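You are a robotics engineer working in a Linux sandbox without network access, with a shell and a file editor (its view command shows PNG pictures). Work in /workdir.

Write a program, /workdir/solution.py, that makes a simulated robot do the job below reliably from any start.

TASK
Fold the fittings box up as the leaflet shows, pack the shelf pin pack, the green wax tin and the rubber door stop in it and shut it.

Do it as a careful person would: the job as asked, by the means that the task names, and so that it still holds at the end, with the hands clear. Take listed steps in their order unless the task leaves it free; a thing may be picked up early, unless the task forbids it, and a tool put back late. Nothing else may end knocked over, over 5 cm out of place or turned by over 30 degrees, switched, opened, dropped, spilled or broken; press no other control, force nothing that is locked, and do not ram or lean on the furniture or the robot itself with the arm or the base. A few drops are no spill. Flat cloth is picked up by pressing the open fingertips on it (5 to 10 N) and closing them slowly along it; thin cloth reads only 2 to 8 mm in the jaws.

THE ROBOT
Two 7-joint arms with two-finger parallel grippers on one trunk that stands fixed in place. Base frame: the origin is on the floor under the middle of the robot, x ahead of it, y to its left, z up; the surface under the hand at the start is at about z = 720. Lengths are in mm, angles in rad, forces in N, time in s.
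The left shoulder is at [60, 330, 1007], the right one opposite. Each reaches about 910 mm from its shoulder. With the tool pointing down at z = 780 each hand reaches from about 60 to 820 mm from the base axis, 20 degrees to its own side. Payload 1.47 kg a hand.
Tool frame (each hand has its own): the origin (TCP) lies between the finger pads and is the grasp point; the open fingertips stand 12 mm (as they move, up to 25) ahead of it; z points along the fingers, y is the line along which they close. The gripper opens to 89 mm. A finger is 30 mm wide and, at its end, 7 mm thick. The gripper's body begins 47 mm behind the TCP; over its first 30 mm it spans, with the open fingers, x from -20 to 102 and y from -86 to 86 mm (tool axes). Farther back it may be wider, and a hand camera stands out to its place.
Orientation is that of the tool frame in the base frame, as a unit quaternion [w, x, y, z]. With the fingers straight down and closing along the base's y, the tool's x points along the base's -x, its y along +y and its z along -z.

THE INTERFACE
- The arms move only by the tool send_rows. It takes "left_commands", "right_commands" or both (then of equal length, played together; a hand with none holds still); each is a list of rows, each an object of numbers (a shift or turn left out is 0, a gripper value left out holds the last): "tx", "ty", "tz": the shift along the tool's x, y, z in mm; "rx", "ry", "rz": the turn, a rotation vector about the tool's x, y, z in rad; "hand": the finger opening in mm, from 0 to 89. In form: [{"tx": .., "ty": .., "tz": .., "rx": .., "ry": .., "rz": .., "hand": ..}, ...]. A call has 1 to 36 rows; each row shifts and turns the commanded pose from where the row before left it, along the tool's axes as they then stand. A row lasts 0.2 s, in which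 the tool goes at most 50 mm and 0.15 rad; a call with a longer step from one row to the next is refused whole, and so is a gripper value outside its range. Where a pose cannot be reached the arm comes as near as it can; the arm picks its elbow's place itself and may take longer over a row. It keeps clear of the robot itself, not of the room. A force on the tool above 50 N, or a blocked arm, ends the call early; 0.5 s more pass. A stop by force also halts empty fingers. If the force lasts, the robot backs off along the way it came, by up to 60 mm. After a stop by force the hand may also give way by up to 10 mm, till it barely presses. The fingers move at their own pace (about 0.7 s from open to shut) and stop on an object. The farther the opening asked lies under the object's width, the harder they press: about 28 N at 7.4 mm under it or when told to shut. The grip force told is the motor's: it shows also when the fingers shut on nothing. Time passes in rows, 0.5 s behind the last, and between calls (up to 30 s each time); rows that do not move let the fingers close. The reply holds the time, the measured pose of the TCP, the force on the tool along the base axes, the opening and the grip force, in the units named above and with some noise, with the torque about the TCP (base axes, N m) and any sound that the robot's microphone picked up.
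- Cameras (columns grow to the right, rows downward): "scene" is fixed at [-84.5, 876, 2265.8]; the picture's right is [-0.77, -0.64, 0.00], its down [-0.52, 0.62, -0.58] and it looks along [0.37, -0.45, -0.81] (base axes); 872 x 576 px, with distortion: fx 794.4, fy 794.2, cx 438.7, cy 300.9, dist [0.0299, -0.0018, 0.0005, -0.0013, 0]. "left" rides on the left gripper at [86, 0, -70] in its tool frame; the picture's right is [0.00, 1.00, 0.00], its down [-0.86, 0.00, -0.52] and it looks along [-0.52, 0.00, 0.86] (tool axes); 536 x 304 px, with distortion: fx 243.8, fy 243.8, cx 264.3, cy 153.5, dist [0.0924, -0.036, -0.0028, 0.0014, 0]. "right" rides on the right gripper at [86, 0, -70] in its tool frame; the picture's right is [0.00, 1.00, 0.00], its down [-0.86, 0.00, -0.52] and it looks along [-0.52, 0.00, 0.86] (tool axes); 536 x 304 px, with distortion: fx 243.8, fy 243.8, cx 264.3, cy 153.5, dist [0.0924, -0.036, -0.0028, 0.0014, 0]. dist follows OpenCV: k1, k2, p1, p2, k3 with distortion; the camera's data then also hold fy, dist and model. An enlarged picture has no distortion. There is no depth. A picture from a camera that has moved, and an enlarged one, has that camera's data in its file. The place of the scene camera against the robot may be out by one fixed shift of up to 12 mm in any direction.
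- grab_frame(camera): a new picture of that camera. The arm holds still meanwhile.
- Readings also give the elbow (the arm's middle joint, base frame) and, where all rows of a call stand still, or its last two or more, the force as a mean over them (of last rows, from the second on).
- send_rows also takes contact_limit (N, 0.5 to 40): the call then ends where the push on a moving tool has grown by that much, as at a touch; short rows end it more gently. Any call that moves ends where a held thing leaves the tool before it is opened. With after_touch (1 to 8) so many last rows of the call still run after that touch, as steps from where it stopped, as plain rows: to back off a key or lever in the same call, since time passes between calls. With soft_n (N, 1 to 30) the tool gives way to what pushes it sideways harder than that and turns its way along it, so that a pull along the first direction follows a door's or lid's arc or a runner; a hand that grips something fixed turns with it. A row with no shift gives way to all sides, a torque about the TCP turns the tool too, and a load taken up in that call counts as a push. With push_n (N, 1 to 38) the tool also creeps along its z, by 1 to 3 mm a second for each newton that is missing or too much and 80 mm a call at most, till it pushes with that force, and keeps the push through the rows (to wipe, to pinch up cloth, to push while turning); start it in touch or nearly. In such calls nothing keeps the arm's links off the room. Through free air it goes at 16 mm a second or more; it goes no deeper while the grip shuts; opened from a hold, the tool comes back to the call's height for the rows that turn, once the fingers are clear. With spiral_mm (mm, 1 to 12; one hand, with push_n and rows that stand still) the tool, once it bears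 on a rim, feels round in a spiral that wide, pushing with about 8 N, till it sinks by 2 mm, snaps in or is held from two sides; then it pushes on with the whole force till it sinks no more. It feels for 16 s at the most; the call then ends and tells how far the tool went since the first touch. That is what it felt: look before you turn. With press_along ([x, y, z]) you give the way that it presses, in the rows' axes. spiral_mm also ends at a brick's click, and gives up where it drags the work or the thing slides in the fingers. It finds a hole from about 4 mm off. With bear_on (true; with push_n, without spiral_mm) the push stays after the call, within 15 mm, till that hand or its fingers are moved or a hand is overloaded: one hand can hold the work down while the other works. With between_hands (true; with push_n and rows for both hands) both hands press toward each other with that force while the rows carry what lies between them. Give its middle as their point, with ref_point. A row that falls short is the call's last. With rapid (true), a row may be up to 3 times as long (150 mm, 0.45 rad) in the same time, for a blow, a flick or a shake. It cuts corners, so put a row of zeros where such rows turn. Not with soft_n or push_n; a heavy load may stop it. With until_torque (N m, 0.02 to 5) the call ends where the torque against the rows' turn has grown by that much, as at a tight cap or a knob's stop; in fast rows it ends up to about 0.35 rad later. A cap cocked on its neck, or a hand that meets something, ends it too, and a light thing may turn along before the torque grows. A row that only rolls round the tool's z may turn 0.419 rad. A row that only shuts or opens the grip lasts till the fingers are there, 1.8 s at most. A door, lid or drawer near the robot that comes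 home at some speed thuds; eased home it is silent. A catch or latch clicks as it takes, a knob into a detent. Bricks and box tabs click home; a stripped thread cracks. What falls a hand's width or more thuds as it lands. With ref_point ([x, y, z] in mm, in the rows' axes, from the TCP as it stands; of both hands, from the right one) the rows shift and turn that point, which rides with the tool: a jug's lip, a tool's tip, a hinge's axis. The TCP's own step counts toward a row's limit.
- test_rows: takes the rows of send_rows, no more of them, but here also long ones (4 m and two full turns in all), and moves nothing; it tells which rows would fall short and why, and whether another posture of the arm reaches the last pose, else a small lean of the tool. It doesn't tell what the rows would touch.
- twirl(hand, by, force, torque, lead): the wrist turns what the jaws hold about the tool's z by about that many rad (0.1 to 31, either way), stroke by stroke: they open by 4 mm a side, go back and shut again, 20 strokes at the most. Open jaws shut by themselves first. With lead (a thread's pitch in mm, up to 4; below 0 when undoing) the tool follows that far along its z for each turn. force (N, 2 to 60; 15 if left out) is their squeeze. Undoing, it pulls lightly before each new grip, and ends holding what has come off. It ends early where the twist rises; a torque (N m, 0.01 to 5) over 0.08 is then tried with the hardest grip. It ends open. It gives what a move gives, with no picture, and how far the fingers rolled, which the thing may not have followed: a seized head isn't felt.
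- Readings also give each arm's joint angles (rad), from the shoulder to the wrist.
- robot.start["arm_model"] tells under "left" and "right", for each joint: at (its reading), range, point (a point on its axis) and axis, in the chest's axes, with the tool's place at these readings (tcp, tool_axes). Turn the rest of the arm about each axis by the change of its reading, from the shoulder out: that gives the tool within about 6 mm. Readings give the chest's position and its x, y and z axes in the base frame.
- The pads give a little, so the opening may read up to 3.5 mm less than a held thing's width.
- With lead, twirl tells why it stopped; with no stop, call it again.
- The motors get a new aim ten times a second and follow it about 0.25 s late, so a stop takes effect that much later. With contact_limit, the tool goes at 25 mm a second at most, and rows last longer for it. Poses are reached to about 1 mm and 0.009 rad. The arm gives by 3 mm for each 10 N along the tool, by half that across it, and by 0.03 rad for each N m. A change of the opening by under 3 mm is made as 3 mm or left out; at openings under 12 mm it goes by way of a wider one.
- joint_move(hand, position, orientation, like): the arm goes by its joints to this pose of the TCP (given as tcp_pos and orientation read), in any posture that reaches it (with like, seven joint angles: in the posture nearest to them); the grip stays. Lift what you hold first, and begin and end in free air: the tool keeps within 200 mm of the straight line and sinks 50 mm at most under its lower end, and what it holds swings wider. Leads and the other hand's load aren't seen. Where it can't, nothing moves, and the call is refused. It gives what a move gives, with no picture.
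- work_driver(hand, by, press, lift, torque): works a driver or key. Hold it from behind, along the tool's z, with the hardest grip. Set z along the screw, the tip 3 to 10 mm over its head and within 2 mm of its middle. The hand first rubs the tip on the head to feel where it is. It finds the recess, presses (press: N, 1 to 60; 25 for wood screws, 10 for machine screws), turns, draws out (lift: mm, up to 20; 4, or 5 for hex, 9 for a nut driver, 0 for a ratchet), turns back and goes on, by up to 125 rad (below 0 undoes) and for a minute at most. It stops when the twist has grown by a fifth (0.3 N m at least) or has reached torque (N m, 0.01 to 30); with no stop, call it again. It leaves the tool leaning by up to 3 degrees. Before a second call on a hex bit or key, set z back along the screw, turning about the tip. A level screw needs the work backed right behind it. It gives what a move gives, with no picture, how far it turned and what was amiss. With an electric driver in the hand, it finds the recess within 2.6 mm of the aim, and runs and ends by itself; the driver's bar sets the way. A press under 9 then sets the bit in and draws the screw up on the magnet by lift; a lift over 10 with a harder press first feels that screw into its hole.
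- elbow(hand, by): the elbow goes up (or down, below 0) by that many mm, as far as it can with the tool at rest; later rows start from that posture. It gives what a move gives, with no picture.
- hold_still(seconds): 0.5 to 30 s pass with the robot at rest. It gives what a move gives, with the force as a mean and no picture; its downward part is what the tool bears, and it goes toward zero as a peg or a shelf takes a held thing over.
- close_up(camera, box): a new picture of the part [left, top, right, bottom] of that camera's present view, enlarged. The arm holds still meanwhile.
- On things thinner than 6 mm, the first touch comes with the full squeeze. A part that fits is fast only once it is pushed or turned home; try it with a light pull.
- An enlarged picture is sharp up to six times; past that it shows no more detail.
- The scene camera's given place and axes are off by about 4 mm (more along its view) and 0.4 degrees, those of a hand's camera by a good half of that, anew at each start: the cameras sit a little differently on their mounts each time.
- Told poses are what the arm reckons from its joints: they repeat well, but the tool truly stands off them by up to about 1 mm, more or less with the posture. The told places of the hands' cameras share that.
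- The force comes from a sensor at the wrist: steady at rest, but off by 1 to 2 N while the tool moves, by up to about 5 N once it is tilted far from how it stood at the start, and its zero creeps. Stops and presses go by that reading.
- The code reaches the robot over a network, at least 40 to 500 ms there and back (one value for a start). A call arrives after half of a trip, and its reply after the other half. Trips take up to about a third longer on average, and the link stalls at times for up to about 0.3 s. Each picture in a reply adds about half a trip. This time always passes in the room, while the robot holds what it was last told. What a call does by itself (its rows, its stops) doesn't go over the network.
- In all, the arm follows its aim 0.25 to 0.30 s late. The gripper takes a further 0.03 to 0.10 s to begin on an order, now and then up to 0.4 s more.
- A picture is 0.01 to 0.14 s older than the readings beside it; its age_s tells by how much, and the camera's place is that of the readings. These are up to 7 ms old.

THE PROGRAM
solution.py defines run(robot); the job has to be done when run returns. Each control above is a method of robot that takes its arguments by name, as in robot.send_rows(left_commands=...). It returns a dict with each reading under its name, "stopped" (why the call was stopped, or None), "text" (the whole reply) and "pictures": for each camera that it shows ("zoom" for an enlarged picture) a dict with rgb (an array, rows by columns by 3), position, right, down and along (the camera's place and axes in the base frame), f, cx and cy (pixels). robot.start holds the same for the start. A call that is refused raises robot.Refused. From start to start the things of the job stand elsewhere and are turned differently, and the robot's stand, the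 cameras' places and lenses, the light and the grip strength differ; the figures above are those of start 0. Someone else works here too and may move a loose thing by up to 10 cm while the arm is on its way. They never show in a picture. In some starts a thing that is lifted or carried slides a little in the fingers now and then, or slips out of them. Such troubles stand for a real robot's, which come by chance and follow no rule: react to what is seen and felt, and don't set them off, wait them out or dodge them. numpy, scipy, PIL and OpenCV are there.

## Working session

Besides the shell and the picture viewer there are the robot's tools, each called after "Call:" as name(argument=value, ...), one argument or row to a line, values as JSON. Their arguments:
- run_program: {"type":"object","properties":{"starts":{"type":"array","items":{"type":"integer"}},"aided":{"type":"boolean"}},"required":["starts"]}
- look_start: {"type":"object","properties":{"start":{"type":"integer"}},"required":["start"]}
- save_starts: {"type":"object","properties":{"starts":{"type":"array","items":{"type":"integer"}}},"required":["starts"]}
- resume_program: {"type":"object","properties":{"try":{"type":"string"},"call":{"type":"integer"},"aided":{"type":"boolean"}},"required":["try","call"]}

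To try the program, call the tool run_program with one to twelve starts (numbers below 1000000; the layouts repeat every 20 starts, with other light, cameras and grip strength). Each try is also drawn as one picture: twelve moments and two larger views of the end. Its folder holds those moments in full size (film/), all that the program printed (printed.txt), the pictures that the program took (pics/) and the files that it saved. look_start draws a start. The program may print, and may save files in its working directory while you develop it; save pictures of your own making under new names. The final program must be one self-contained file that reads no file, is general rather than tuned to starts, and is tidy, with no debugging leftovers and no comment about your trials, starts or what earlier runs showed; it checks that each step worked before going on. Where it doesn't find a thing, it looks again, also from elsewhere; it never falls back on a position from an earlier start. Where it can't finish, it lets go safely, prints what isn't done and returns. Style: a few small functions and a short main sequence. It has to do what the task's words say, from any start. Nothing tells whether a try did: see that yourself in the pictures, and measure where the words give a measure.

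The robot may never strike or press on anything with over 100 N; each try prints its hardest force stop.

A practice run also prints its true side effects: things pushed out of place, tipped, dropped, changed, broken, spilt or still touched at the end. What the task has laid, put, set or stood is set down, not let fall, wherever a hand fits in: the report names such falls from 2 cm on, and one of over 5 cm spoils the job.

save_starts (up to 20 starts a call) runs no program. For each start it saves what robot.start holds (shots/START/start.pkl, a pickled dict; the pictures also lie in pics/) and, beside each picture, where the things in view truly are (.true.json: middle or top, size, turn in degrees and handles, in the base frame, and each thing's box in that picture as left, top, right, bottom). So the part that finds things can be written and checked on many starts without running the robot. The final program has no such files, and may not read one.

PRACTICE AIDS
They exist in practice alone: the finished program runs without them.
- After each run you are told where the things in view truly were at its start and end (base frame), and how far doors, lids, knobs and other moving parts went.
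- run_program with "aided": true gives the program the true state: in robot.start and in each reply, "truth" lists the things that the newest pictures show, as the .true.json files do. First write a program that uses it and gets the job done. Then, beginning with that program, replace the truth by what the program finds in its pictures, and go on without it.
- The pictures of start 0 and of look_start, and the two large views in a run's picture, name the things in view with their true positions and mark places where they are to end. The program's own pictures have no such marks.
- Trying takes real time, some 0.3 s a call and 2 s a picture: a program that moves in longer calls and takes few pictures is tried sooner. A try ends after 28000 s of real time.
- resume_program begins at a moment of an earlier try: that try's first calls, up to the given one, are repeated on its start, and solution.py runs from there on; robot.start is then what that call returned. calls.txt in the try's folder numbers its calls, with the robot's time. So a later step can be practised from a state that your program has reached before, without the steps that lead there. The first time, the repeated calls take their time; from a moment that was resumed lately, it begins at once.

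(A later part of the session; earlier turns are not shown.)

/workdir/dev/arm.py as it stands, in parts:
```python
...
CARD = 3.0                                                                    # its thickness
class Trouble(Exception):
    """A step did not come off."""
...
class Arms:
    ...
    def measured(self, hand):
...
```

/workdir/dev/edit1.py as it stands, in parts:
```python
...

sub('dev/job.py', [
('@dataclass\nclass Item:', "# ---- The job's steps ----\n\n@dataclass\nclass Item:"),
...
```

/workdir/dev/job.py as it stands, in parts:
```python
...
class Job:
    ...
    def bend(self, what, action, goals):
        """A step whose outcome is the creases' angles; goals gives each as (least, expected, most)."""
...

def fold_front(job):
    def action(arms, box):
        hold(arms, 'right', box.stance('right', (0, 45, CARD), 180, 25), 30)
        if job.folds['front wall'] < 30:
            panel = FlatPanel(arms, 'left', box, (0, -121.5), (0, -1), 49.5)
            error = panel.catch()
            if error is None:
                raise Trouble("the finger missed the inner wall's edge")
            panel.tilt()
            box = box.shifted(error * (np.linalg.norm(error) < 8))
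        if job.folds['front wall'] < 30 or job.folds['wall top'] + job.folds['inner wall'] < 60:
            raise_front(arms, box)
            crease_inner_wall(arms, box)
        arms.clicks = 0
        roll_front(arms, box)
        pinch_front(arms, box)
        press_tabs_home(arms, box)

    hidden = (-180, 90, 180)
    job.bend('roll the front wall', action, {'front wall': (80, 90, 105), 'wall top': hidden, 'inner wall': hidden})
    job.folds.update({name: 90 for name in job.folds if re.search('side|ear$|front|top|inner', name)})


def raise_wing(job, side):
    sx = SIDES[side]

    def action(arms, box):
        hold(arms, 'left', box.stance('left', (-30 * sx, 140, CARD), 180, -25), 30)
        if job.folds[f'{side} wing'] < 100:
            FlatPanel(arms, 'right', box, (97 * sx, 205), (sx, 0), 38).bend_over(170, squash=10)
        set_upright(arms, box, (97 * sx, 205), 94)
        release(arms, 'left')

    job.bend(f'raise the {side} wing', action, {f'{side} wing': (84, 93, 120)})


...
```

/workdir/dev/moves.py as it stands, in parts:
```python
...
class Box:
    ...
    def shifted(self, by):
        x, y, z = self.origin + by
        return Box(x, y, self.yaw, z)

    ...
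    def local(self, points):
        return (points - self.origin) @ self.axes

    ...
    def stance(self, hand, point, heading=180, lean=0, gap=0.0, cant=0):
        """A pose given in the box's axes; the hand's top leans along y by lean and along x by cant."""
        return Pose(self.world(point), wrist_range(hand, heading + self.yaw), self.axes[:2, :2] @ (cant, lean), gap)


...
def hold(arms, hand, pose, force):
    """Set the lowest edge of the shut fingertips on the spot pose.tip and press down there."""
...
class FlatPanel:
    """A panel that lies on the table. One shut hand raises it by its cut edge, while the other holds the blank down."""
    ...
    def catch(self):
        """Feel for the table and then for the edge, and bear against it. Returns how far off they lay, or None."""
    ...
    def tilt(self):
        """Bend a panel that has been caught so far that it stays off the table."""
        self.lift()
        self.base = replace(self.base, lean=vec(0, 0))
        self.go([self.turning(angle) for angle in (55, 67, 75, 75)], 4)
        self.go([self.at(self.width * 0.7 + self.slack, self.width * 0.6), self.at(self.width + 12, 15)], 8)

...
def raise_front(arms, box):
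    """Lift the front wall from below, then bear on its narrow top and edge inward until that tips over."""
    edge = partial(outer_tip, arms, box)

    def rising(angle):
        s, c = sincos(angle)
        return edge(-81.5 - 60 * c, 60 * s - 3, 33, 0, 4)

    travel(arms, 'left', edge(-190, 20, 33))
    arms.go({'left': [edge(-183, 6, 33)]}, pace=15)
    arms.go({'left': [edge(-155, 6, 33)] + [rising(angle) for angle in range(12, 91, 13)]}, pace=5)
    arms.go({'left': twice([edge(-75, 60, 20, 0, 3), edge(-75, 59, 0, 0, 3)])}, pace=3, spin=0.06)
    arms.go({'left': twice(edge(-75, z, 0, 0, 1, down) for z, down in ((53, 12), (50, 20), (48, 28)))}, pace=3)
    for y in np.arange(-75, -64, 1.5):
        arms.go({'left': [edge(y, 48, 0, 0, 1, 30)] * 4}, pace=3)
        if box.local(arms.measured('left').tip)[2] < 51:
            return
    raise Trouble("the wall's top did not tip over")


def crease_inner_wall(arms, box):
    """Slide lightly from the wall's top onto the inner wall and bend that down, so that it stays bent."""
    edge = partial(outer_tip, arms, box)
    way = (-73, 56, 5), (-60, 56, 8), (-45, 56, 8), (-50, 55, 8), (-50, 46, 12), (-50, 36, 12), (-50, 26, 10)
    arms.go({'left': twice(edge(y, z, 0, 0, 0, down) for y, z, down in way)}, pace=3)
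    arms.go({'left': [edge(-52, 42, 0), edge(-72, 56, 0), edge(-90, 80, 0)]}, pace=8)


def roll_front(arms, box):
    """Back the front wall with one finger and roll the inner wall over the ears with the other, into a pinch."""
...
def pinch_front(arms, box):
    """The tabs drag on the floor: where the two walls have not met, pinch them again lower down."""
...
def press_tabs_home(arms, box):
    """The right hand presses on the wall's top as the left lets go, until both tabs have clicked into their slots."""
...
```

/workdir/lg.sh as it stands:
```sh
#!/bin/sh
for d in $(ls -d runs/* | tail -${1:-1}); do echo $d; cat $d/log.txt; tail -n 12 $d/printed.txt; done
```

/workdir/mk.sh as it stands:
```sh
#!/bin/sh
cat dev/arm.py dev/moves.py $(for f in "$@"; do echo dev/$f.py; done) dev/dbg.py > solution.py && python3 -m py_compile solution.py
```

Call:
resume_program(
  try="087_start37",
  call=206,
  aided=true,
)

```text
start 37: the program crashed; ended at 717 s after 116 calls; force stops 0; side effects: none; picture: runs/090_start37/film.png
truly, at the start (base frame, mm): fittings box middle [563.0, -133.0, 721.0], turned -167.0 degrees; shelf pin pack middle [563.0, 200.0, 733.0], turned -165.0 degrees; fittings box inside top [564.0, -135.0, 723.0], turned -167.0 degrees; green wax tin middle [697.0, 120.0, 732.0], turned -55.0 degrees; rubber door stop middle [479.0, 115.0, 735.0], turned 164.0 degrees; fittings box right back ear middle [464.0, -256.0, 721.0], turned to 0.0 degrees (shut 90.0, open 0.0); fittings box back wall middle [585.0, -230.0, 721.0], turned to -0.0 degrees (shut 90.0, open 0.0); fittings box right lid wing middle [495.0, -349.0, 721.0], turned to 0.0 degrees (shut 90.0, open 0.0); fittings box lid middle [605.0, -322.0, 721.0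], turned to 0.0 degrees (shut 90.0, open 0.0); fittings box right side middle [442.0, -160.0, 721.0], turned to 0.0 degrees (shut 90.0, open 0.0); fittings box lid flap middle [625.0, -409.0, 721.0], turned to 0.0 degrees (shut 90.0, open 0.0); fittings box left back ear middle [706.0, -202.0, 721.0], turned to 0.0 degrees (shut 90.0, open 0.0); fittings box left lid wing middle [717.0, -299.0, 721.0], turned to 0.0 degrees (shut 90.0, open 0.0); fittings box right front ear middle [420.0, -61.0, 721.0], turned to -0.0 degrees (shut 90.0, open 0.0); fittings box front wall middle [541.0, -36.0, 721.0], turned to -0.0 degrees (shut 90.0, open 0.0); watch cushion middle [433.0, 270.0, 737.0], turned -90.0 degrees
truly, at the end (base frame, mm): fittings box middle [551.0, -173.0, 722.0], turned -177.0 degrees; shelf pin pack middle [563.0, 200.0, 733.0], turned -165.0 degrees; fittings box inside top [551.0, -175.0, 723.0], turned -177.0 degrees; green wax tin middle [697.0, 120.0, 732.0], turned -55.0 degrees; rubber door stop middle [479.0, 115.0, 735.0], turned 164.0 degrees; fittings box right lid wing middle [449.0, -376.0, 722.0], turned to 0.1 degrees (shut 90.0, open 0.0); watch cushion middle [433.0, 270.0, 737.0], turned -90.0 degrees; watch cushion middle [513.0, 270.0, 737.0], turned -90.0 degrees; fittings box lid flap middle [568.0, -455.0, 722.0], turned to 0.0 degrees (shut 90.0, open 0.0); fittings box lid middle [563.0, -366.0, 722.0], turned to -0.0 degrees (shut 90.0, open 0.0); fittings box right back ear middle [480.0, -250.0, 744.0], turned to 91.0 degrees (shut 90.0, open 0.0); watch cushion middle [593.0, 270.0, 737.0], turned -90.0 degrees; short divider middle [565.0, 340.0, 753.0], turned 0.0 degrees; fittings box back wall middle [557.0, -272.0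, 722.0], turned to 0.0 degrees (shut 90.0, open 0.0); fittings box right side middle [450.0, -179.0, 744.0], turned to 90.4 degrees (shut 90.0, open 0.0); ring pad middle [673.0, 270.0, 735.0], turned -90.0 degrees
truly, parts that move: fittings box right back ear turns from 90 (shut) to 0 (open) degrees: 0 at the start, 0 to 91 on the way, 91 at the end; fittings box back wall turns from 90 (shut) to 0 (open) degrees: -0 at the start, -0 to -0 on the way, 0 at the end; fittings box right lid wing turns from 90 (shut) to 0 (open) degrees: 0 at the start, 0 to 0.1 on the way, 0.1 at the end; fittings box lid turns from 90 (shut) to 0 (open) degrees: 0 at the start, 0 to 0 on the way, -0 at the end; fittings box right side turns from 90 (shut) to 0 (open) degrees: 0 at the start, 0 to 90.6 on the way, 90.4 at the end; fittings box lid flap turns from 90 (shut) to 0 (open) degrees: 0 at the start, 0 to 0 on the way, 0 at the end; fittings box left back ear turns from 90 (shut) to 0 (open) degrees: 0 at the start, 0 to 88.8 on the way, 88.8 at the end; fittings box left lid wing turns from 90 (shut) to 0 (open) degrees: 0 at the start, 0 to 0 on the way, 0 at the end
Traceback (most recent call last):
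  File "solution.py", line 1232, in run
    fold_front(job)
    ~~~~~~~~~~^^^^^
  File "solution.py", line 1111, in fold_front
    job.bend('roll the front wall', action, {'front wall': (80, 90, 105), 'wall top': hidden, 'inner wall': hidden})
    ~~~~~~~~^^^^^^^^^^^^^^^^^^^^^^^^^^^^^^^^^^^^^^^^^^^^^^^^^^^^^^^^^^^^^^^^^^^^^^^^^^^^^^^^^^^^^^^^^^^^^^^^^^^^^^^^
  File "solution.py", line 1029, in bend
    self.work(what, in_place, reached)
    ~~~~~~~~~^^^^^^^^^^^^^^^^^^^^^^^^^
  File "solution.py", line 1007, in work
    raise Trouble(f'could not {what}')
<run_path>.Trouble: could not roll the front wall
```

```bash
cd /workdir && ./lg.sh | grep -v "travel:\|stand_by" | cut -c1-190
```

```text
runs/090_start37
[207]  L(-26,-183,6.2) F(0,-0,-0) R(1,44,3.1) F(1,1,30)  inner_wall=26 Lback_ear=89 Lfront_ear=90 Lside=91 Rback_ear=91 Rfront_ear=87 Rside=91 wall_top=8 box=(551,-176,721,183,0) pack=(563,2
[208]  L(-25,-79,58.0) F(-0,-2,0) R(1,44,3.1) F(1,1,30)  front_wall=84 inner_wall=33 Rfront_ear=89 wall_top=15 
[209]  L(-24,-73,61.4) F(1,-2,4) R(1,44,3.1) F(1,1,30)  front_wall=90 
[210] release:309<let_go:847 L(-24,-72,149.6) F(0,-1,-0) R(1,44,3.1) F(1,1,30)  front_wall=48 inner_wall=28 Rfront_ear=88 wall_top=10 
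[211] release:309<let_go:847 R(0,43,147.7) F(0,-0,0)   
[216] picture:823<look:830 grab_frame  
   fit 0.68 err [1.  2.6] 0.6 front_wall:14/48 wall_top:-1/10 inner_wall:80/28
[222] hold:301<action:1094 R(-1,43,13.1) F(0,0,1)   
[223] hold:302<action:1094 R(-1,42,3.7) F(1,0,10)   
[224] press:294<hold:303 R(-1,42,3.3) F(1,1,28)   
[228] action:1097<fold_front:1111 L(0,-188,5.0) F(-0,-0,0) R(-1,42,3.3) F(1,1,28)   
[229] action:1097<fold_front:1111 L(-3,-186,0.0) F(1,-1,3) R(-0,42,3.3) F(1,1,28)   
[230] action:1097<fold_front:1111 L(-2,-178,-0.2) F(0,-4,5) R(-0,42,3.3) F(1,1,28)   
[231] action:1097<fold_front:1111 L(2,-169,0.0) F(0,-0,-0) R(-0,42,3.3) F(0,6,28)  front_wall=49 
[232] action:1097<fold_front:1111 L(4,-160,0.5) F(-0,-1,1) R(-1,42,3.3) F(0,6,28)  front_wall=58 
[233] action:1097<fold_front:1111 L(3,-151,0.4) F(0,-1,1) R(-1,41,3.3) F(0,6,28)  front_wall=67 Rfront_ear=88 
[234] action:1097<fold_front:1111 L(4,-142,1.2) F(-1,-2,2) R(-1,41,3.3) F(0,6,28)  front_wall=76 
Trying to roll the front wall: the finger missed the inner wall's edge
[235] release:309<let_go:847 L(4,-141,148.4) F(0,-0,-0) R(-1,41,3.3) F(0,6,28)  front_wall=48 Rfront_ear=88 
[236] release:309<let_go:847 R(-0,42,149.9) F(0,-0,-0)   
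[241] picture:823<look:830 grab_frame  
   fit 0.68 err [0.4 4.2] 0.7 front_wall:17/48 wall_top:0/10 inner_wall:80/28
[247] hold:301<action:1094 R(-2,41,13.0) F(-0,-0,-0)   
[248] hold:302<action:1094 R(-1,42,3.7) F(1,1,10)   
[249] press:294<hold:303 R(-1,42,3.2) F(0,1,27)   
[250] press:294<hold:303 R(-1,42,3.2) F(1,1,29)   
[254] action:1097<fold_front:1111 L(2,-187,5.4) F(0,-0,-0) R(-1,42,3.1) F(1,1,29)   
[255] action:1097<fold_front:1111 L(1,-187,-0.2) F(-1,-0,2) R(-1,42,3.1) F(1,1,29)   
[256] action:1097<fold_front:1111 L(-1,-179,-0.1) F(-1,-3,4) R(-0,42,3.1) F(1,1,29)   
[257] action:1097<fold_front:1111 L(5,-170,1.7) F(-0,-0,0) R(-1,42,3.1) F(1,7,31)  front_wall=48 
[258] action:1097<fold_front:1111 L(5,-161,1.2) F(-0,-1,1) R(-1,42,3.1) F(1,7,30)  front_wall=56 
[259] action:1097<fold_front:1111 L(5,-152,1.6) F(-0,-2,1) R(-1,42,3.2) F(1,7,30)  front_wall=65 Rfront_ear=88 
[260] action:1097<fold_front:1111 L(5,-144,1.3) F(-1,-2,2) R(-1,41,3.2) F(1,7,30)  front_wall=74 wall_top=11 
Trying to roll the front wall: the finger missed the inner wall's edge
[261] release:309<let_go:847 L(5,-145,149.0) F(-0,-0,0) R(-1,41,3.2) F(1,7,30)  front_wall=48 Rfront_ear=88 
[262] release:309<let_go:847 R(-2,41,149.9) F(0,0,0)   
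[267] picture:823<look:830 grab_frame  
   fit 0.67 err [1.  3.6] 0.7 front_wall:15/48 wall_top:0/10 inner_wall:80/28
[273] hold:301<action:1094 R(-2,41,12.8) F(0,0,0)   
[274] hold:302<action:1094 R(-2,43,3.6) F(1,0,10)  box=(551,-174,721,183,0) 
[275] press:294<hold:303 R(-2,43,3.2) F(2,2,28)   
[276] press:294<hold:303 R(-2,43,3.2) F(-1,-0,28)   
[277] press:294<hold:303 R(-2,43,3.2) F(-1,0,30)   
[281] action:1097<fold_front:1111 L(1,-187,4.7) F(-0,-0,0) R(-2,43,3.2) F(-1,0,30)   
[282] action:1097<fold_front:1111 L(1,-187,0.3) F(-0,-0,0) R(-2,43,3.2) F(-0,0,30)   
[283] action:1097<fold_front:1111 L(3,-177,-0.1) F(-0,-1,2) R(-2,43,3.2) F(-0,0,30)   
[284] action:1097<fold_front:1111 L(5,-169,2.2) F(-0,-0,0) R(-2,43,3.1) F(0,6,31)  front_wall=49 
[285] action:1097<fold_front:1111 L(4,-160,1.6) F(0,-1,0) R(-2,42,3.1) F(-0,6,31)  front_wall=58 
[286] action:1097<fold_front:1111 L(4,-151,2.4) F(-0,-2,1) R(-2,42,3.1) F(0,6,31)  front_wall=67 Rfront_ear=88 
[287] action:1097<fold_front:1111 L(4,-142,2.1) F(-0,-2,2) R(-2,42,3.1) F(-0,6,31)  front_wall=75 
Trying to roll the front wall: the finger missed the inner wall's edge
[288] release:309<let_go:847 L(3,-142,150.1) F(-0,-0,0) R(-2,42,3.1) F(-0,6,31)  front_wall=48 Rfront_ear=88 
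[289] release:309<let_go:847 R(-2,42,150.5) F(0,-0,-0)   
[294] picture:823<look:830 grab_frame  
   fit 0.67 err [1.  4.4] 0.7 front_wall:17/48 wall_top:-1/10 inner_wall:80/28
[300] hold:301<action:1094 R(-2,41,12.5) F(-0,-0,0)   
[301] hold:302<action:1094 R(-2,41,3.8) F(-1,1,9)   
[302] press:294<hold:303 R(-2,41,3.2) F(2,1,28)   
[303] press:294<hold:303 R(-2,41,3.2) F(0,1,29)   
[307] action:1097<fold_front:1111 L(1,-188,4.8) F(-0,-0,-0) R(-2,41,3.2) F(0,1,29)   
[308] action:1097<fold_front:1111 L(-0,-188,0.1) F(1,-0,2) R(-2,41,3.2) F(0,1,29)   
[309] action:1097<fold_front:1111 L(1,-179,-0.2) F(-0,-1,2) R(-2,41,3.2) F(0,1,29)   
[310] action:1097<fold_front:1111 L(3,-171,1.9) F(0,-0,-0) R(-2,41,3.2) F(1,7,31)   
[311] action:1097<fold_front:1111 L(4,-160,1.7) F(-0,-1,0) R(-2,42,3.2) F(1,7,31)  front_wall=56 
[312] action:1097<fold_front:1111 L(3,-152,2.0) F(0,-1,1) R(-2,42,3.3) F(1,7,30)  front_wall=65 Rfront_ear=88 
[313] action:1097<fold_front:1111 L(3,-143,2.3) F(-0,-1,2) R(-2,42,3.3) F(1,7,30)  front_wall=74 
Trying to roll the front wall: the finger missed the inner wall's edge
[314] release:309<let_go:847 L(2,-143,148.8) F(0,0,0) R(-2,42,3.3) F(1,6,30)  front_wall=48 Rfront_ear=88 
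[315] release:309<let_go:847 R(-2,43,149.8) F(0,1,-0)   
[320] picture:823<look:830 grab_frame  
   fit 0.68 err [1.  2.6] 0.7 front_wall:17/48 wall_top:-2/10 inner_wall:80/28
  File "solution.py", line 1232, in run
    fold_front(job)
    ~~~~~~~~~~^^^^^
  File "solution.py", line 1111, in fold_front
    job.bend('roll the front wall', action, {'front wall': (80, 90, 105), 'wall top': hidden, 'inner wall': hidden})
    ~~~~~~~~^^^^^^^^^^^^^^^^^^^^^^^^^^^^^^^^^^^^^^^^^^^^^^^^^^^^^^^^^^^^^^^^^^^^^^^^^^^^^^^^^^^^^^^^^^^^^^^^^^^^^^^^
  File "solution.py", line 1029, in bend
    self.work(what, in_place, reached)
    ~~~~~~~~~^^^^^^^^^^^^^^^^^^^^^^^^^
  File "solution.py", line 1007, in work
    raise Trouble(f'could not {what}')
<run_path>.Trouble: could not roll the front wall
```

```bash
cd /workdir && python3 - <<'EOF'
def sub(path, pairs):
    s = open(path).read()
    for a, b in pairs:
        assert s.count(a) == 1, (path, s.count(a), a)
        s = s.replace(a, b)
    open(path, 'w').write(s)
s=open('dev/job.py').read()
a=s.index('def fold_front(job):'); b=s.index('def raise_wing(job, side):')
s=s[:a]+'''def fold_front(job):
    hidden = (-180, 90, 180)
    goals = {'front wall': (80, 90, 105), 'wall top': hidden, 'inner wall': hidden}

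    def action(arms, box):
        hold(arms, 'right', box.stance('right', (0, 45, CARD), 180, 25), 30)
        if sum(job.folds[name] for name in goals) < 120:
            panel = FlatPanel(arms, 'left', box, (0, -121.5), (0, -1), 49.5)
            if (error := panel.catch()) is not None:
                panel.tilt()
                box = box.shifted(error * (np.linalg.norm(error) < 8))
            raise_front(arms, box)
            crease_inner_wall(arms, box)
        arms.clicks = 0
        roll_front(arms, box)
        pinch_front(arms, box)
        press_tabs_home(arms, box)

    job.bend('roll the front wall', action, goals)
    job.folds.update({name: 90 for name in job.folds if re.search('side|ear$|front|top|inner', name)})


'''+s[b:]
open('dev/job.py','w').write(s)
sub('dev/moves.py',[('''        if box.local(arms.measured('left').tip)[2] < 51:
            return
    raise Trouble("the wall's top did not tip over")
''','''        if (height := box.local(arms.measured('left').tip)[2]) < 51:
            break
    if not 43 < height < 51:
        raise Trouble("the wall's top did not tip over")
''')])
EOF
grep -h "raise_front:46[2]\|raise_front:4[6-9][0-9]" runs/08*/log.txt | grep -o "L([^)]*)" | tr -d 'L()' | awk -F, '$3>40 && $3<53 {print $3}' | sort -n | tr '\n' ' '; ./mk.sh see job e
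```

```text
46.3 46.3 46.8 47.2 47.2 47.5 47.5 47.5 47.6 47.6 47.6 47.6 47.7 47.9 48.0 48.2 48.3 48.4 48.7 50.0 
```

Call:
resume_program(
  try="087_start37",
  call=206,
  aided=true,
)

```text
start 37: the program ran to its end; ended at 740 s after 123 calls; force stops 0; side effects: none; picture: runs/091_start37/film.png
truly, at the start (base frame, mm): fittings box middle [563.0, -133.0, 721.0], turned -167.0 degrees; shelf pin pack middle [563.0, 200.0, 733.0], turned -165.0 degrees; fittings box inside top [564.0, -135.0, 723.0], turned -167.0 degrees; green wax tin middle [697.0, 120.0, 732.0], turned -55.0 degrees; rubber door stop middle [479.0, 115.0, 735.0], turned 164.0 degrees; fittings box right back ear middle [464.0, -256.0, 721.0], turned to 0.0 degrees (shut 90.0, open 0.0); fittings box back wall middle [585.0, -230.0, 721.0], turned to -0.0 degrees (shut 90.0, open 0.0); fittings box right lid wing middle [495.0, -349.0, 721.0], turned to 0.0 degrees (shut 90.0, open 0.0); fittings box lid middle [605.0, -322.0, 721.0], turned to 0.0 degrees (shut 90.0, open 0.0); fittings box right side middle [442.0, -160.0, 721.0], turned to 0.0 degrees (shut 90.0, open 0.0); fittings box lid flap middle [625.0, -409.0, 721.0], turned to 0.0 degrees (shut 90.0, open 0.0); fittings box left back ear middle [706.0, -202.0, 721.0], turned to 0.0 degrees (shut 90.0, open 0.0); fittings box left lid wing middle [717.0, -299.0, 721.0], turned to 0.0 degrees (shut 90.0, open 0.0); fittings box right front ear middle [420.0, -61.0, 721.0], turned to -0.0 degrees (shut 90.0, open 0.0); fittings box front wall middle [541.0, -36.0, 721.0], turned to -0.0 degrees (shut 90.0, open 0.0); watch cushion middle [433.0, 270.0, 737.0], turned -90.0 degrees
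truly, at the end (base frame, mm): fittings box middle [552.0, -173.0, 722.0], turned -176.0 degrees; shelf pin pack middle [563.0, 200.0, 733.0], turned -165.0 degrees; fittings box inside top [552.0, -175.0, 723.0], turned -176.0 degrees; green wax tin middle [697.0, 120.0, 732.0], turned -55.0 degrees; rubber door stop middle [479.0, 115.0, 735.0], turned 164.0 degrees; fittings box right lid wing middle [452.0, -377.0, 722.0], turned to 0.1 degrees (shut 90.0, open 0.0); watch cushion middle [433.0, 270.0, 737.0], turned -90.0 degrees; watch cushion middle [513.0, 270.0, 737.0], turned -90.0 degrees; fittings box lid flap middle [572.0, -455.0, 722.0], turned to 0.0 degrees (shut 90.0, open 0.0); fittings box lid middle [566.0, -366.0, 722.0], turned to 0.0 degrees (shut 90.0, open 0.0); fittings box right back ear middle [481.0, -251.0, 744.0], turned to 90.9 degrees (shut 90.0, open 0.0); watch cushion middle [593.0, 270.0, 737.0], turned -90.0 degrees; short divider middle [565.0, 340.0, 753.0], turned 0.0 degrees; fittings box back wall middle [559.0, -272.0, 722.0], turned to -0.0 degrees (shut 90.0, open 0.0); fittings box right side middle [450.0, -181.0, 744.0], turned to 90.4 degrees (shut 90.0, open 0.0); ring pad middle [673.0, 270.0, 735.0], turned -90.0 degrees
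truly, parts that move: fittings box right back ear turns from 90 (shut) to 0 (open) degrees: 0 at the start, 0 to 91 on the way, 90.9 at the end; fittings box back wall turns from 90 (shut) to 0 (open) degrees: -0 at the start, -0.2 to 0.1 on the way, -0 at the end; fittings box right lid wing turns from 90 (shut) to 0 (open) degrees: 0 at the start, 0 to 0.1 on the way, 0.1 at the end; fittings box lid turns from 90 (shut) to 0 (open) degrees: 0 at the start, 0 to 0.1 on the way, 0 at the end; fittings box right side turns from 90 (shut) to 0 (open) degrees: 0 at the start, 0 to 90.6 on the way, 90.4 at the end; fittings box lid flap turns from 90 (shut) to 0 (open) degrees: 0 at the start, 0 to 0 on the way, 0 at the end; fittings box left back ear turns from 90 (shut) to 0 (open) degrees: 0 at the start, 0 to 88.8 on the way, 88.6 at the end; fittings box left lid wing turns from 90 (shut) to 0 (open) degrees: 0 at the start, 0 to 0 on the way, 0 at the end
```

```bash
cd /workdir && ./lg.sh | grep -v "travel:\|stand_by" | cut -c1-190
```

```text
runs/091_start37
[207]  L(-26,-183,6.2) F(0,-1,-0) R(1,44,3.1) F(1,1,30)  inner_wall=26 Lback_ear=89 Lfront_ear=90 Lside=91 Rback_ear=91 Rfront_ear=87 Rside=91 wall_top=8 box=(551,-176,721,183,0) pack=(563,2
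[208]  L(-25,-80,57.9) F(-0,-2,0) R(1,44,3.1) F(1,1,30)  front_wall=84 inner_wall=33 Rfront_ear=89 wall_top=14 
[209]  L(-24,-73,61.1) F(0,-2,3) R(1,44,3.1) F(1,1,30)  front_wall=90 
[210] release:309<let_go:848 L(-24,-73,149.2) F(0,-0,0) R(1,44,3.1) F(1,1,30)  front_wall=48 inner_wall=28 Rfront_ear=88 wall_top=10 
[211] release:309<let_go:848 R(-0,44,147.6) F(0,0,0)   
[216] picture:824<look:831 grab_frame  
   fit 0.68 err [0.6 2.6] 0.7 front_wall:14/48 wall_top:0/10 inner_wall:80/28
[222] hold:301<action:1098 R(-1,42,12.3) F(-0,0,1)   
[223] hold:302<action:1098 R(-2,43,3.6) F(1,2,11)   
[224] press:294<hold:303 R(-2,43,3.2) F(-0,0,27)   
[225] press:294<hold:303 R(-2,43,3.2) F(1,1,29)   
[229] action:1101<fold_front:1111 L(2,-186,4.9) F(-0,-1,0) R(-2,43,3.2) F(1,1,29)   
[230] action:1101<fold_front:1111 L(1,-186,-0.2) F(1,-1,3) R(-2,43,3.2) F(1,1,29)   
[231] action:1101<fold_front:1111 L(1,-178,-0.2) F(-0,-3,5) R(-2,43,3.2) F(1,1,29)   
[232] action:1101<fold_front:1111 L(5,-169,0.3) F(0,0,-0) R(-2,43,3.1) F(1,7,30)  front_wall=50 
[233] action:1101<fold_front:1111 L(5,-159,0.4) F(-1,-1,0) R(-2,43,3.1) F(1,7,31)  front_wall=59 
[234] action:1101<fold_front:1111 L(5,-150,0.6) F(0,-1,1) R(-2,43,3.1) F(1,7,30)  front_wall=68 Rfront_ear=88 
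[235] action:1101<fold_front:1111 L(4,-141,1.1) F(-0,-1,2) R(-2,43,3.1) F(1,7,30)  front_wall=77 wall_top=11 
[240] raise_front:479<action:1104 L(-28,-185,5.7) F(-0,0,-0) R(-1,43,3.2) F(1,5,30)   
[241] raise_front:480<action:1104 L(-27,-82,57.4) F(-1,-1,0) R(-1,43,3.2) F(1,5,30)  front_wall=84 Rfront_ear=89 
[242] raise_front:481<action:1104 L(-27,-75,60.3) F(0,-1,3) R(-1,43,3.2) F(0,5,30)  front_wall=90 inner_wall=33 wall_top=14 
[243] raise_front:482<action:1104 L(-27,-73,51.2) F(1,1,26) R(-1,43,3.2) F(-0,5,29)  front_wall=87 inner_wall=40 wall_top=56 
[244] raise_front:484<action:1104 L(-27,-76,47.5) F(1,-2,27) R(-1,43,3.2) F(-0,5,29)  front_wall=81 inner_wall=26 wall_top=88 
[245] crease_inner_wall:495<action:1105 L(-26,-51,32.9) F(1,2,7) R(-1,42,3.3) F(0,4,29)  front_wall=87 inner_wall=49 wall_top=87 
[246] crease_inner_wall:495<action:1105 L(-26,-50,26.5) F(-0,4,8) R(-1,42,3.3) F(0,5,30)  front_wall=88 inner_wall=51 wall_top=97 
[247] crease_inner_wall:496<action:1105 L(-27,-92,79.8) F(0,0,-0) R(-1,42,3.3) F(0,4,30)  front_wall=52 inner_wall=28 Rfront_ear=88 wall_top=52 
[252] roll_front:521<action:1107 L(-26,-86,57.1) F(0,0,-0) w84.8 R(-1,43,3.3) F(0,4,30)   
[253] roll_front:522<action:1107 L(-26,-47,54.2) F(0,-5,3) w85.5 R(-1,43,3.3) F(0,4,30)  front_wall=90 Rfront_ear=90 
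[254] roll_front:523<action:1107 L(-26,-62,27.9) F(0,-1,1) w36.4 R(-1,42,4.4) F(2,1,4)  front_wall=88 inner_wall=39 wall_top=80 box=(551,-176,721,184,0) STOP stopped in row 21 (left hand): t
[255] roll_front:523<action:1107 R(-1,42,3.0) F(1,7,34)   
[256] roll_front:523<action:1107 L(-26,-61,24.9) F(-1,-2,4) w36.4 R(-1,42,3.0) F(1,7,34)  front_wall=89 wall_top=83 
[257] roll_front:523<action:1107 L(-26,-62,22.6) F(-1,-2,4) w34.0 R(-1,42,3.0) F(2,7,35)  front_wall=90 inner_wall=42 wall_top=87 
[258] roll_front:526<action:1107 L(-27,-74,20.5) F(4,-2,3) w9.2 R(-2,42,3.2) F(0,5,33)  inner_wall=111 wall_top=69 box=(550,-174,721,184,0) 
[259] release:309<press_tabs_home:544 R(-0,41,113.6) F(1,-0,0)  box=(552,-174,722,184,0) 
[263] hold:301<press_tabs_home:545 L(-26,-74,20.5) F(1,-1,4) w9.2 R(72,-74,60.5) F(1,0,-0)   
[264] hold:302<press_tabs_home:545 L(-26,-74,20.4) F(0,-0,4) w9.2 R(72,-73,50.5) F(0,1,9)   
[265] press:294<hold:303 L(-26,-74,20.4) F(0,0,4) w9.2 R(72,-73,50.3) F(0,0,14)  wall_top=71 
[266] press:294<press_tabs_home:547 R(71,-73,48.8) F(2,0,32)  front_wall=90 inner_wall=99 wall_top=82 
   >> heard: click, click
[267] press:294<press_tabs_home:547 L(-26,-74,19.2) F(-3,2,1) w9.7 R(71,-73,48.9) F(1,-0,32)   
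[268] press_tabs_home:548<action:1109 L(-26,-74,19.6) F(0,0,-0) w29.5 R(71,-73,48.3) F(0,0,31)  inner_wall=88 wall_top=91 
[269] press:294<press_tabs_home:549 R(71,-73,48.1) F(1,-0,36)  inner_wall=87 wall_top=92 
[270] press_tabs_home:554<action:1109 L(-25,-74,109.4) F(-0,-0,-0) w29.5 R(71,-73,48.1) F(1,0,36)   
[271] release:309<press_tabs_home:555 R(71,-73,115.0) F(-0,-0,0)   
[277] picture:824<look:831 grab_frame  
   fit 0.79 err [1.2 2. ] -0.0 front_wall:90/89 wall_top:90/92 inner_wall:90/87
again
[283] hold:301 R(-0,44,12.3) F(-0,-1,0)   
[284] hold:302 R(-1,43,3.8) F(0,2,10)   
[285] press:294<hold:303 R(-1,43,3.2) F(1,1,27)   
[286] press:294<hold:303 R(-1,43,3.2) F(-0,-0,29)   
[290] roll_front:521<again:1237 L(-26,-87,58.5) F(-0,-0,-0) w85.3 R(-1,43,3.2) F(-0,-0,29)   
[291] roll_front:522<again:1237 L(-25,-47,53.6) F(-0,-2,1) w85.5 R(-1,43,3.2) F(-0,-0,29)   
[292] roll_front:523<again:1237 L(-25,-62,23.5) F(0,-3,1) w33.6 R(-1,43,3.2) F(0,0,29)  inner_wall=88 wall_top=91 
[293] roll_front:526<again:1237 L(-28,-74,24.6) F(-3,3,3) w9.7 R(-1,43,3.2) F(-0,0,29)  inner_wall=92 wall_top=89 
[294] release:309<press_tabs_home:544 L(-28,-74,24.5) F(0,-1,4) w9.7 R(-2,43,115.4) F(-0,0,-0)   
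[298] hold:301<press_tabs_home:545 L(-28,-74,24.2) F(-0,-1,5) w9.7 R(70,-76,59.4) F(-0,0,-0)   
[299] hold:302<press_tabs_home:545 L(-28,-74,24.2) F(-0,-0,4) w9.7 R(71,-74,48.8) F(1,0,7)   
[300] press:294<hold:303 L(-28,-74,24.2) F(-0,-0,4) w9.7 R(71,-74,48.4) F(-0,1,12)   
[301] press:294<hold:303 L(-28,-74,24.2) F(-0,-0,4) w9.7 R(71,-74,48.3) F(0,-0,14)   
[302] press:294<press_tabs_home:547 L(-28,-74,24.2) F(-1,1,3) w9.7 R(70,-74,48.2) F(5,2,36)   
[303] press:294<press_tabs_home:547 L(-28,-74,24.2) F(-1,1,3) w9.7 R(71,-74,48.2) F(1,-0,32)   
[304] press_tabs_home:548<again:1237 L(-27,-75,22.5) F(-1,-0,-0) w29.5 R(71,-74,48.0) F(1,1,33)  inner_wall=88 wall_top=91 
[305] press:294<press_tabs_home:549 R(71,-73,48.0) F(0,0,34)  front_wall=90 
[306] press:294<press_tabs_home:552 R(71,-73,48.2) F(-4,-1,20)   
[307] press:294<press_tabs_home:552 R(71,-73,48.2) F(0,0,22)   
[308] press_tabs_home:553<again:1237 L(-26,-75,22.5) F(-0,-1,2) w9.7 R(72,-74,48.1) F(0,-1,22)  wall_top=92 
[309] press:294<press_tabs_home:547 R(72,-74,48.0) F(1,1,32)   
[310] press_tabs_home:548<again:1237 L(-27,-75,22.7) F(-0,-0,-0) w29.5 R(72,-74,48.0) F(1,1,32)  inner_wall=86 
[311] press:294<press_tabs_home:549 R(72,-74,48.0) F(1,0,36)   
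[312] press:294<press_tabs_home:552 R(72,-73,48.1) F(-2,0,21)   
[313] press_tabs_home:553<again:1237 L(-27,-74,22.1) F(-0,-0,1) w9.7 R(72,-73,48.1) F(-2,-0,21)  wall_top=94 
[314] press:294<press_tabs_home:547 R(72,-73,48.0) F(2,-0,34)   
[315] press_tabs_home:548<again:1237 L(-26,-74,22.6) F(-0,-0,0) w29.5 R(72,-73,47.9) F(2,-0,34)  inner_wall=85 
[316] press:294<press_tabs_home:552 R(72,-73,48.1) F(-3,-0,19)   
[317] press:294<press_tabs_home:552 R(72,-73,48.0) F(0,0,22)   
[318] press_tabs_home:553<again:1237 L(-26,-74,22.4) F(2,-1,2) w9.7 R(72,-73,48.0) F(-0,0,22)  inner_wall=86 wall_top=94 
[319] press_tabs_home:554<again:1237 L(-26,-73,112.2) F(-1,-0,-0) w29.5 R(72,-73,48.0) F(-0,-0,21)  front_wall=90 inner_wall=85 
[320] release:309<press_tabs_home:555 R(72,-73,115.0) F(0,1,-0)   
Trying to again: the tabs were not heard to click home
[321] release:309<let_go:848 L(-26,-73,151.4) F(-1,-0,-0) w29.5   
[322] release:309<let_go:848 R(71,-73,150.4) F(1,0,-0)   
[327] picture:824<look:831 grab_frame  
   fit 0.79 err [1. 2.] 0.3 front_wall:90/89 wall_top:90/94 inner_wall:90/85
```

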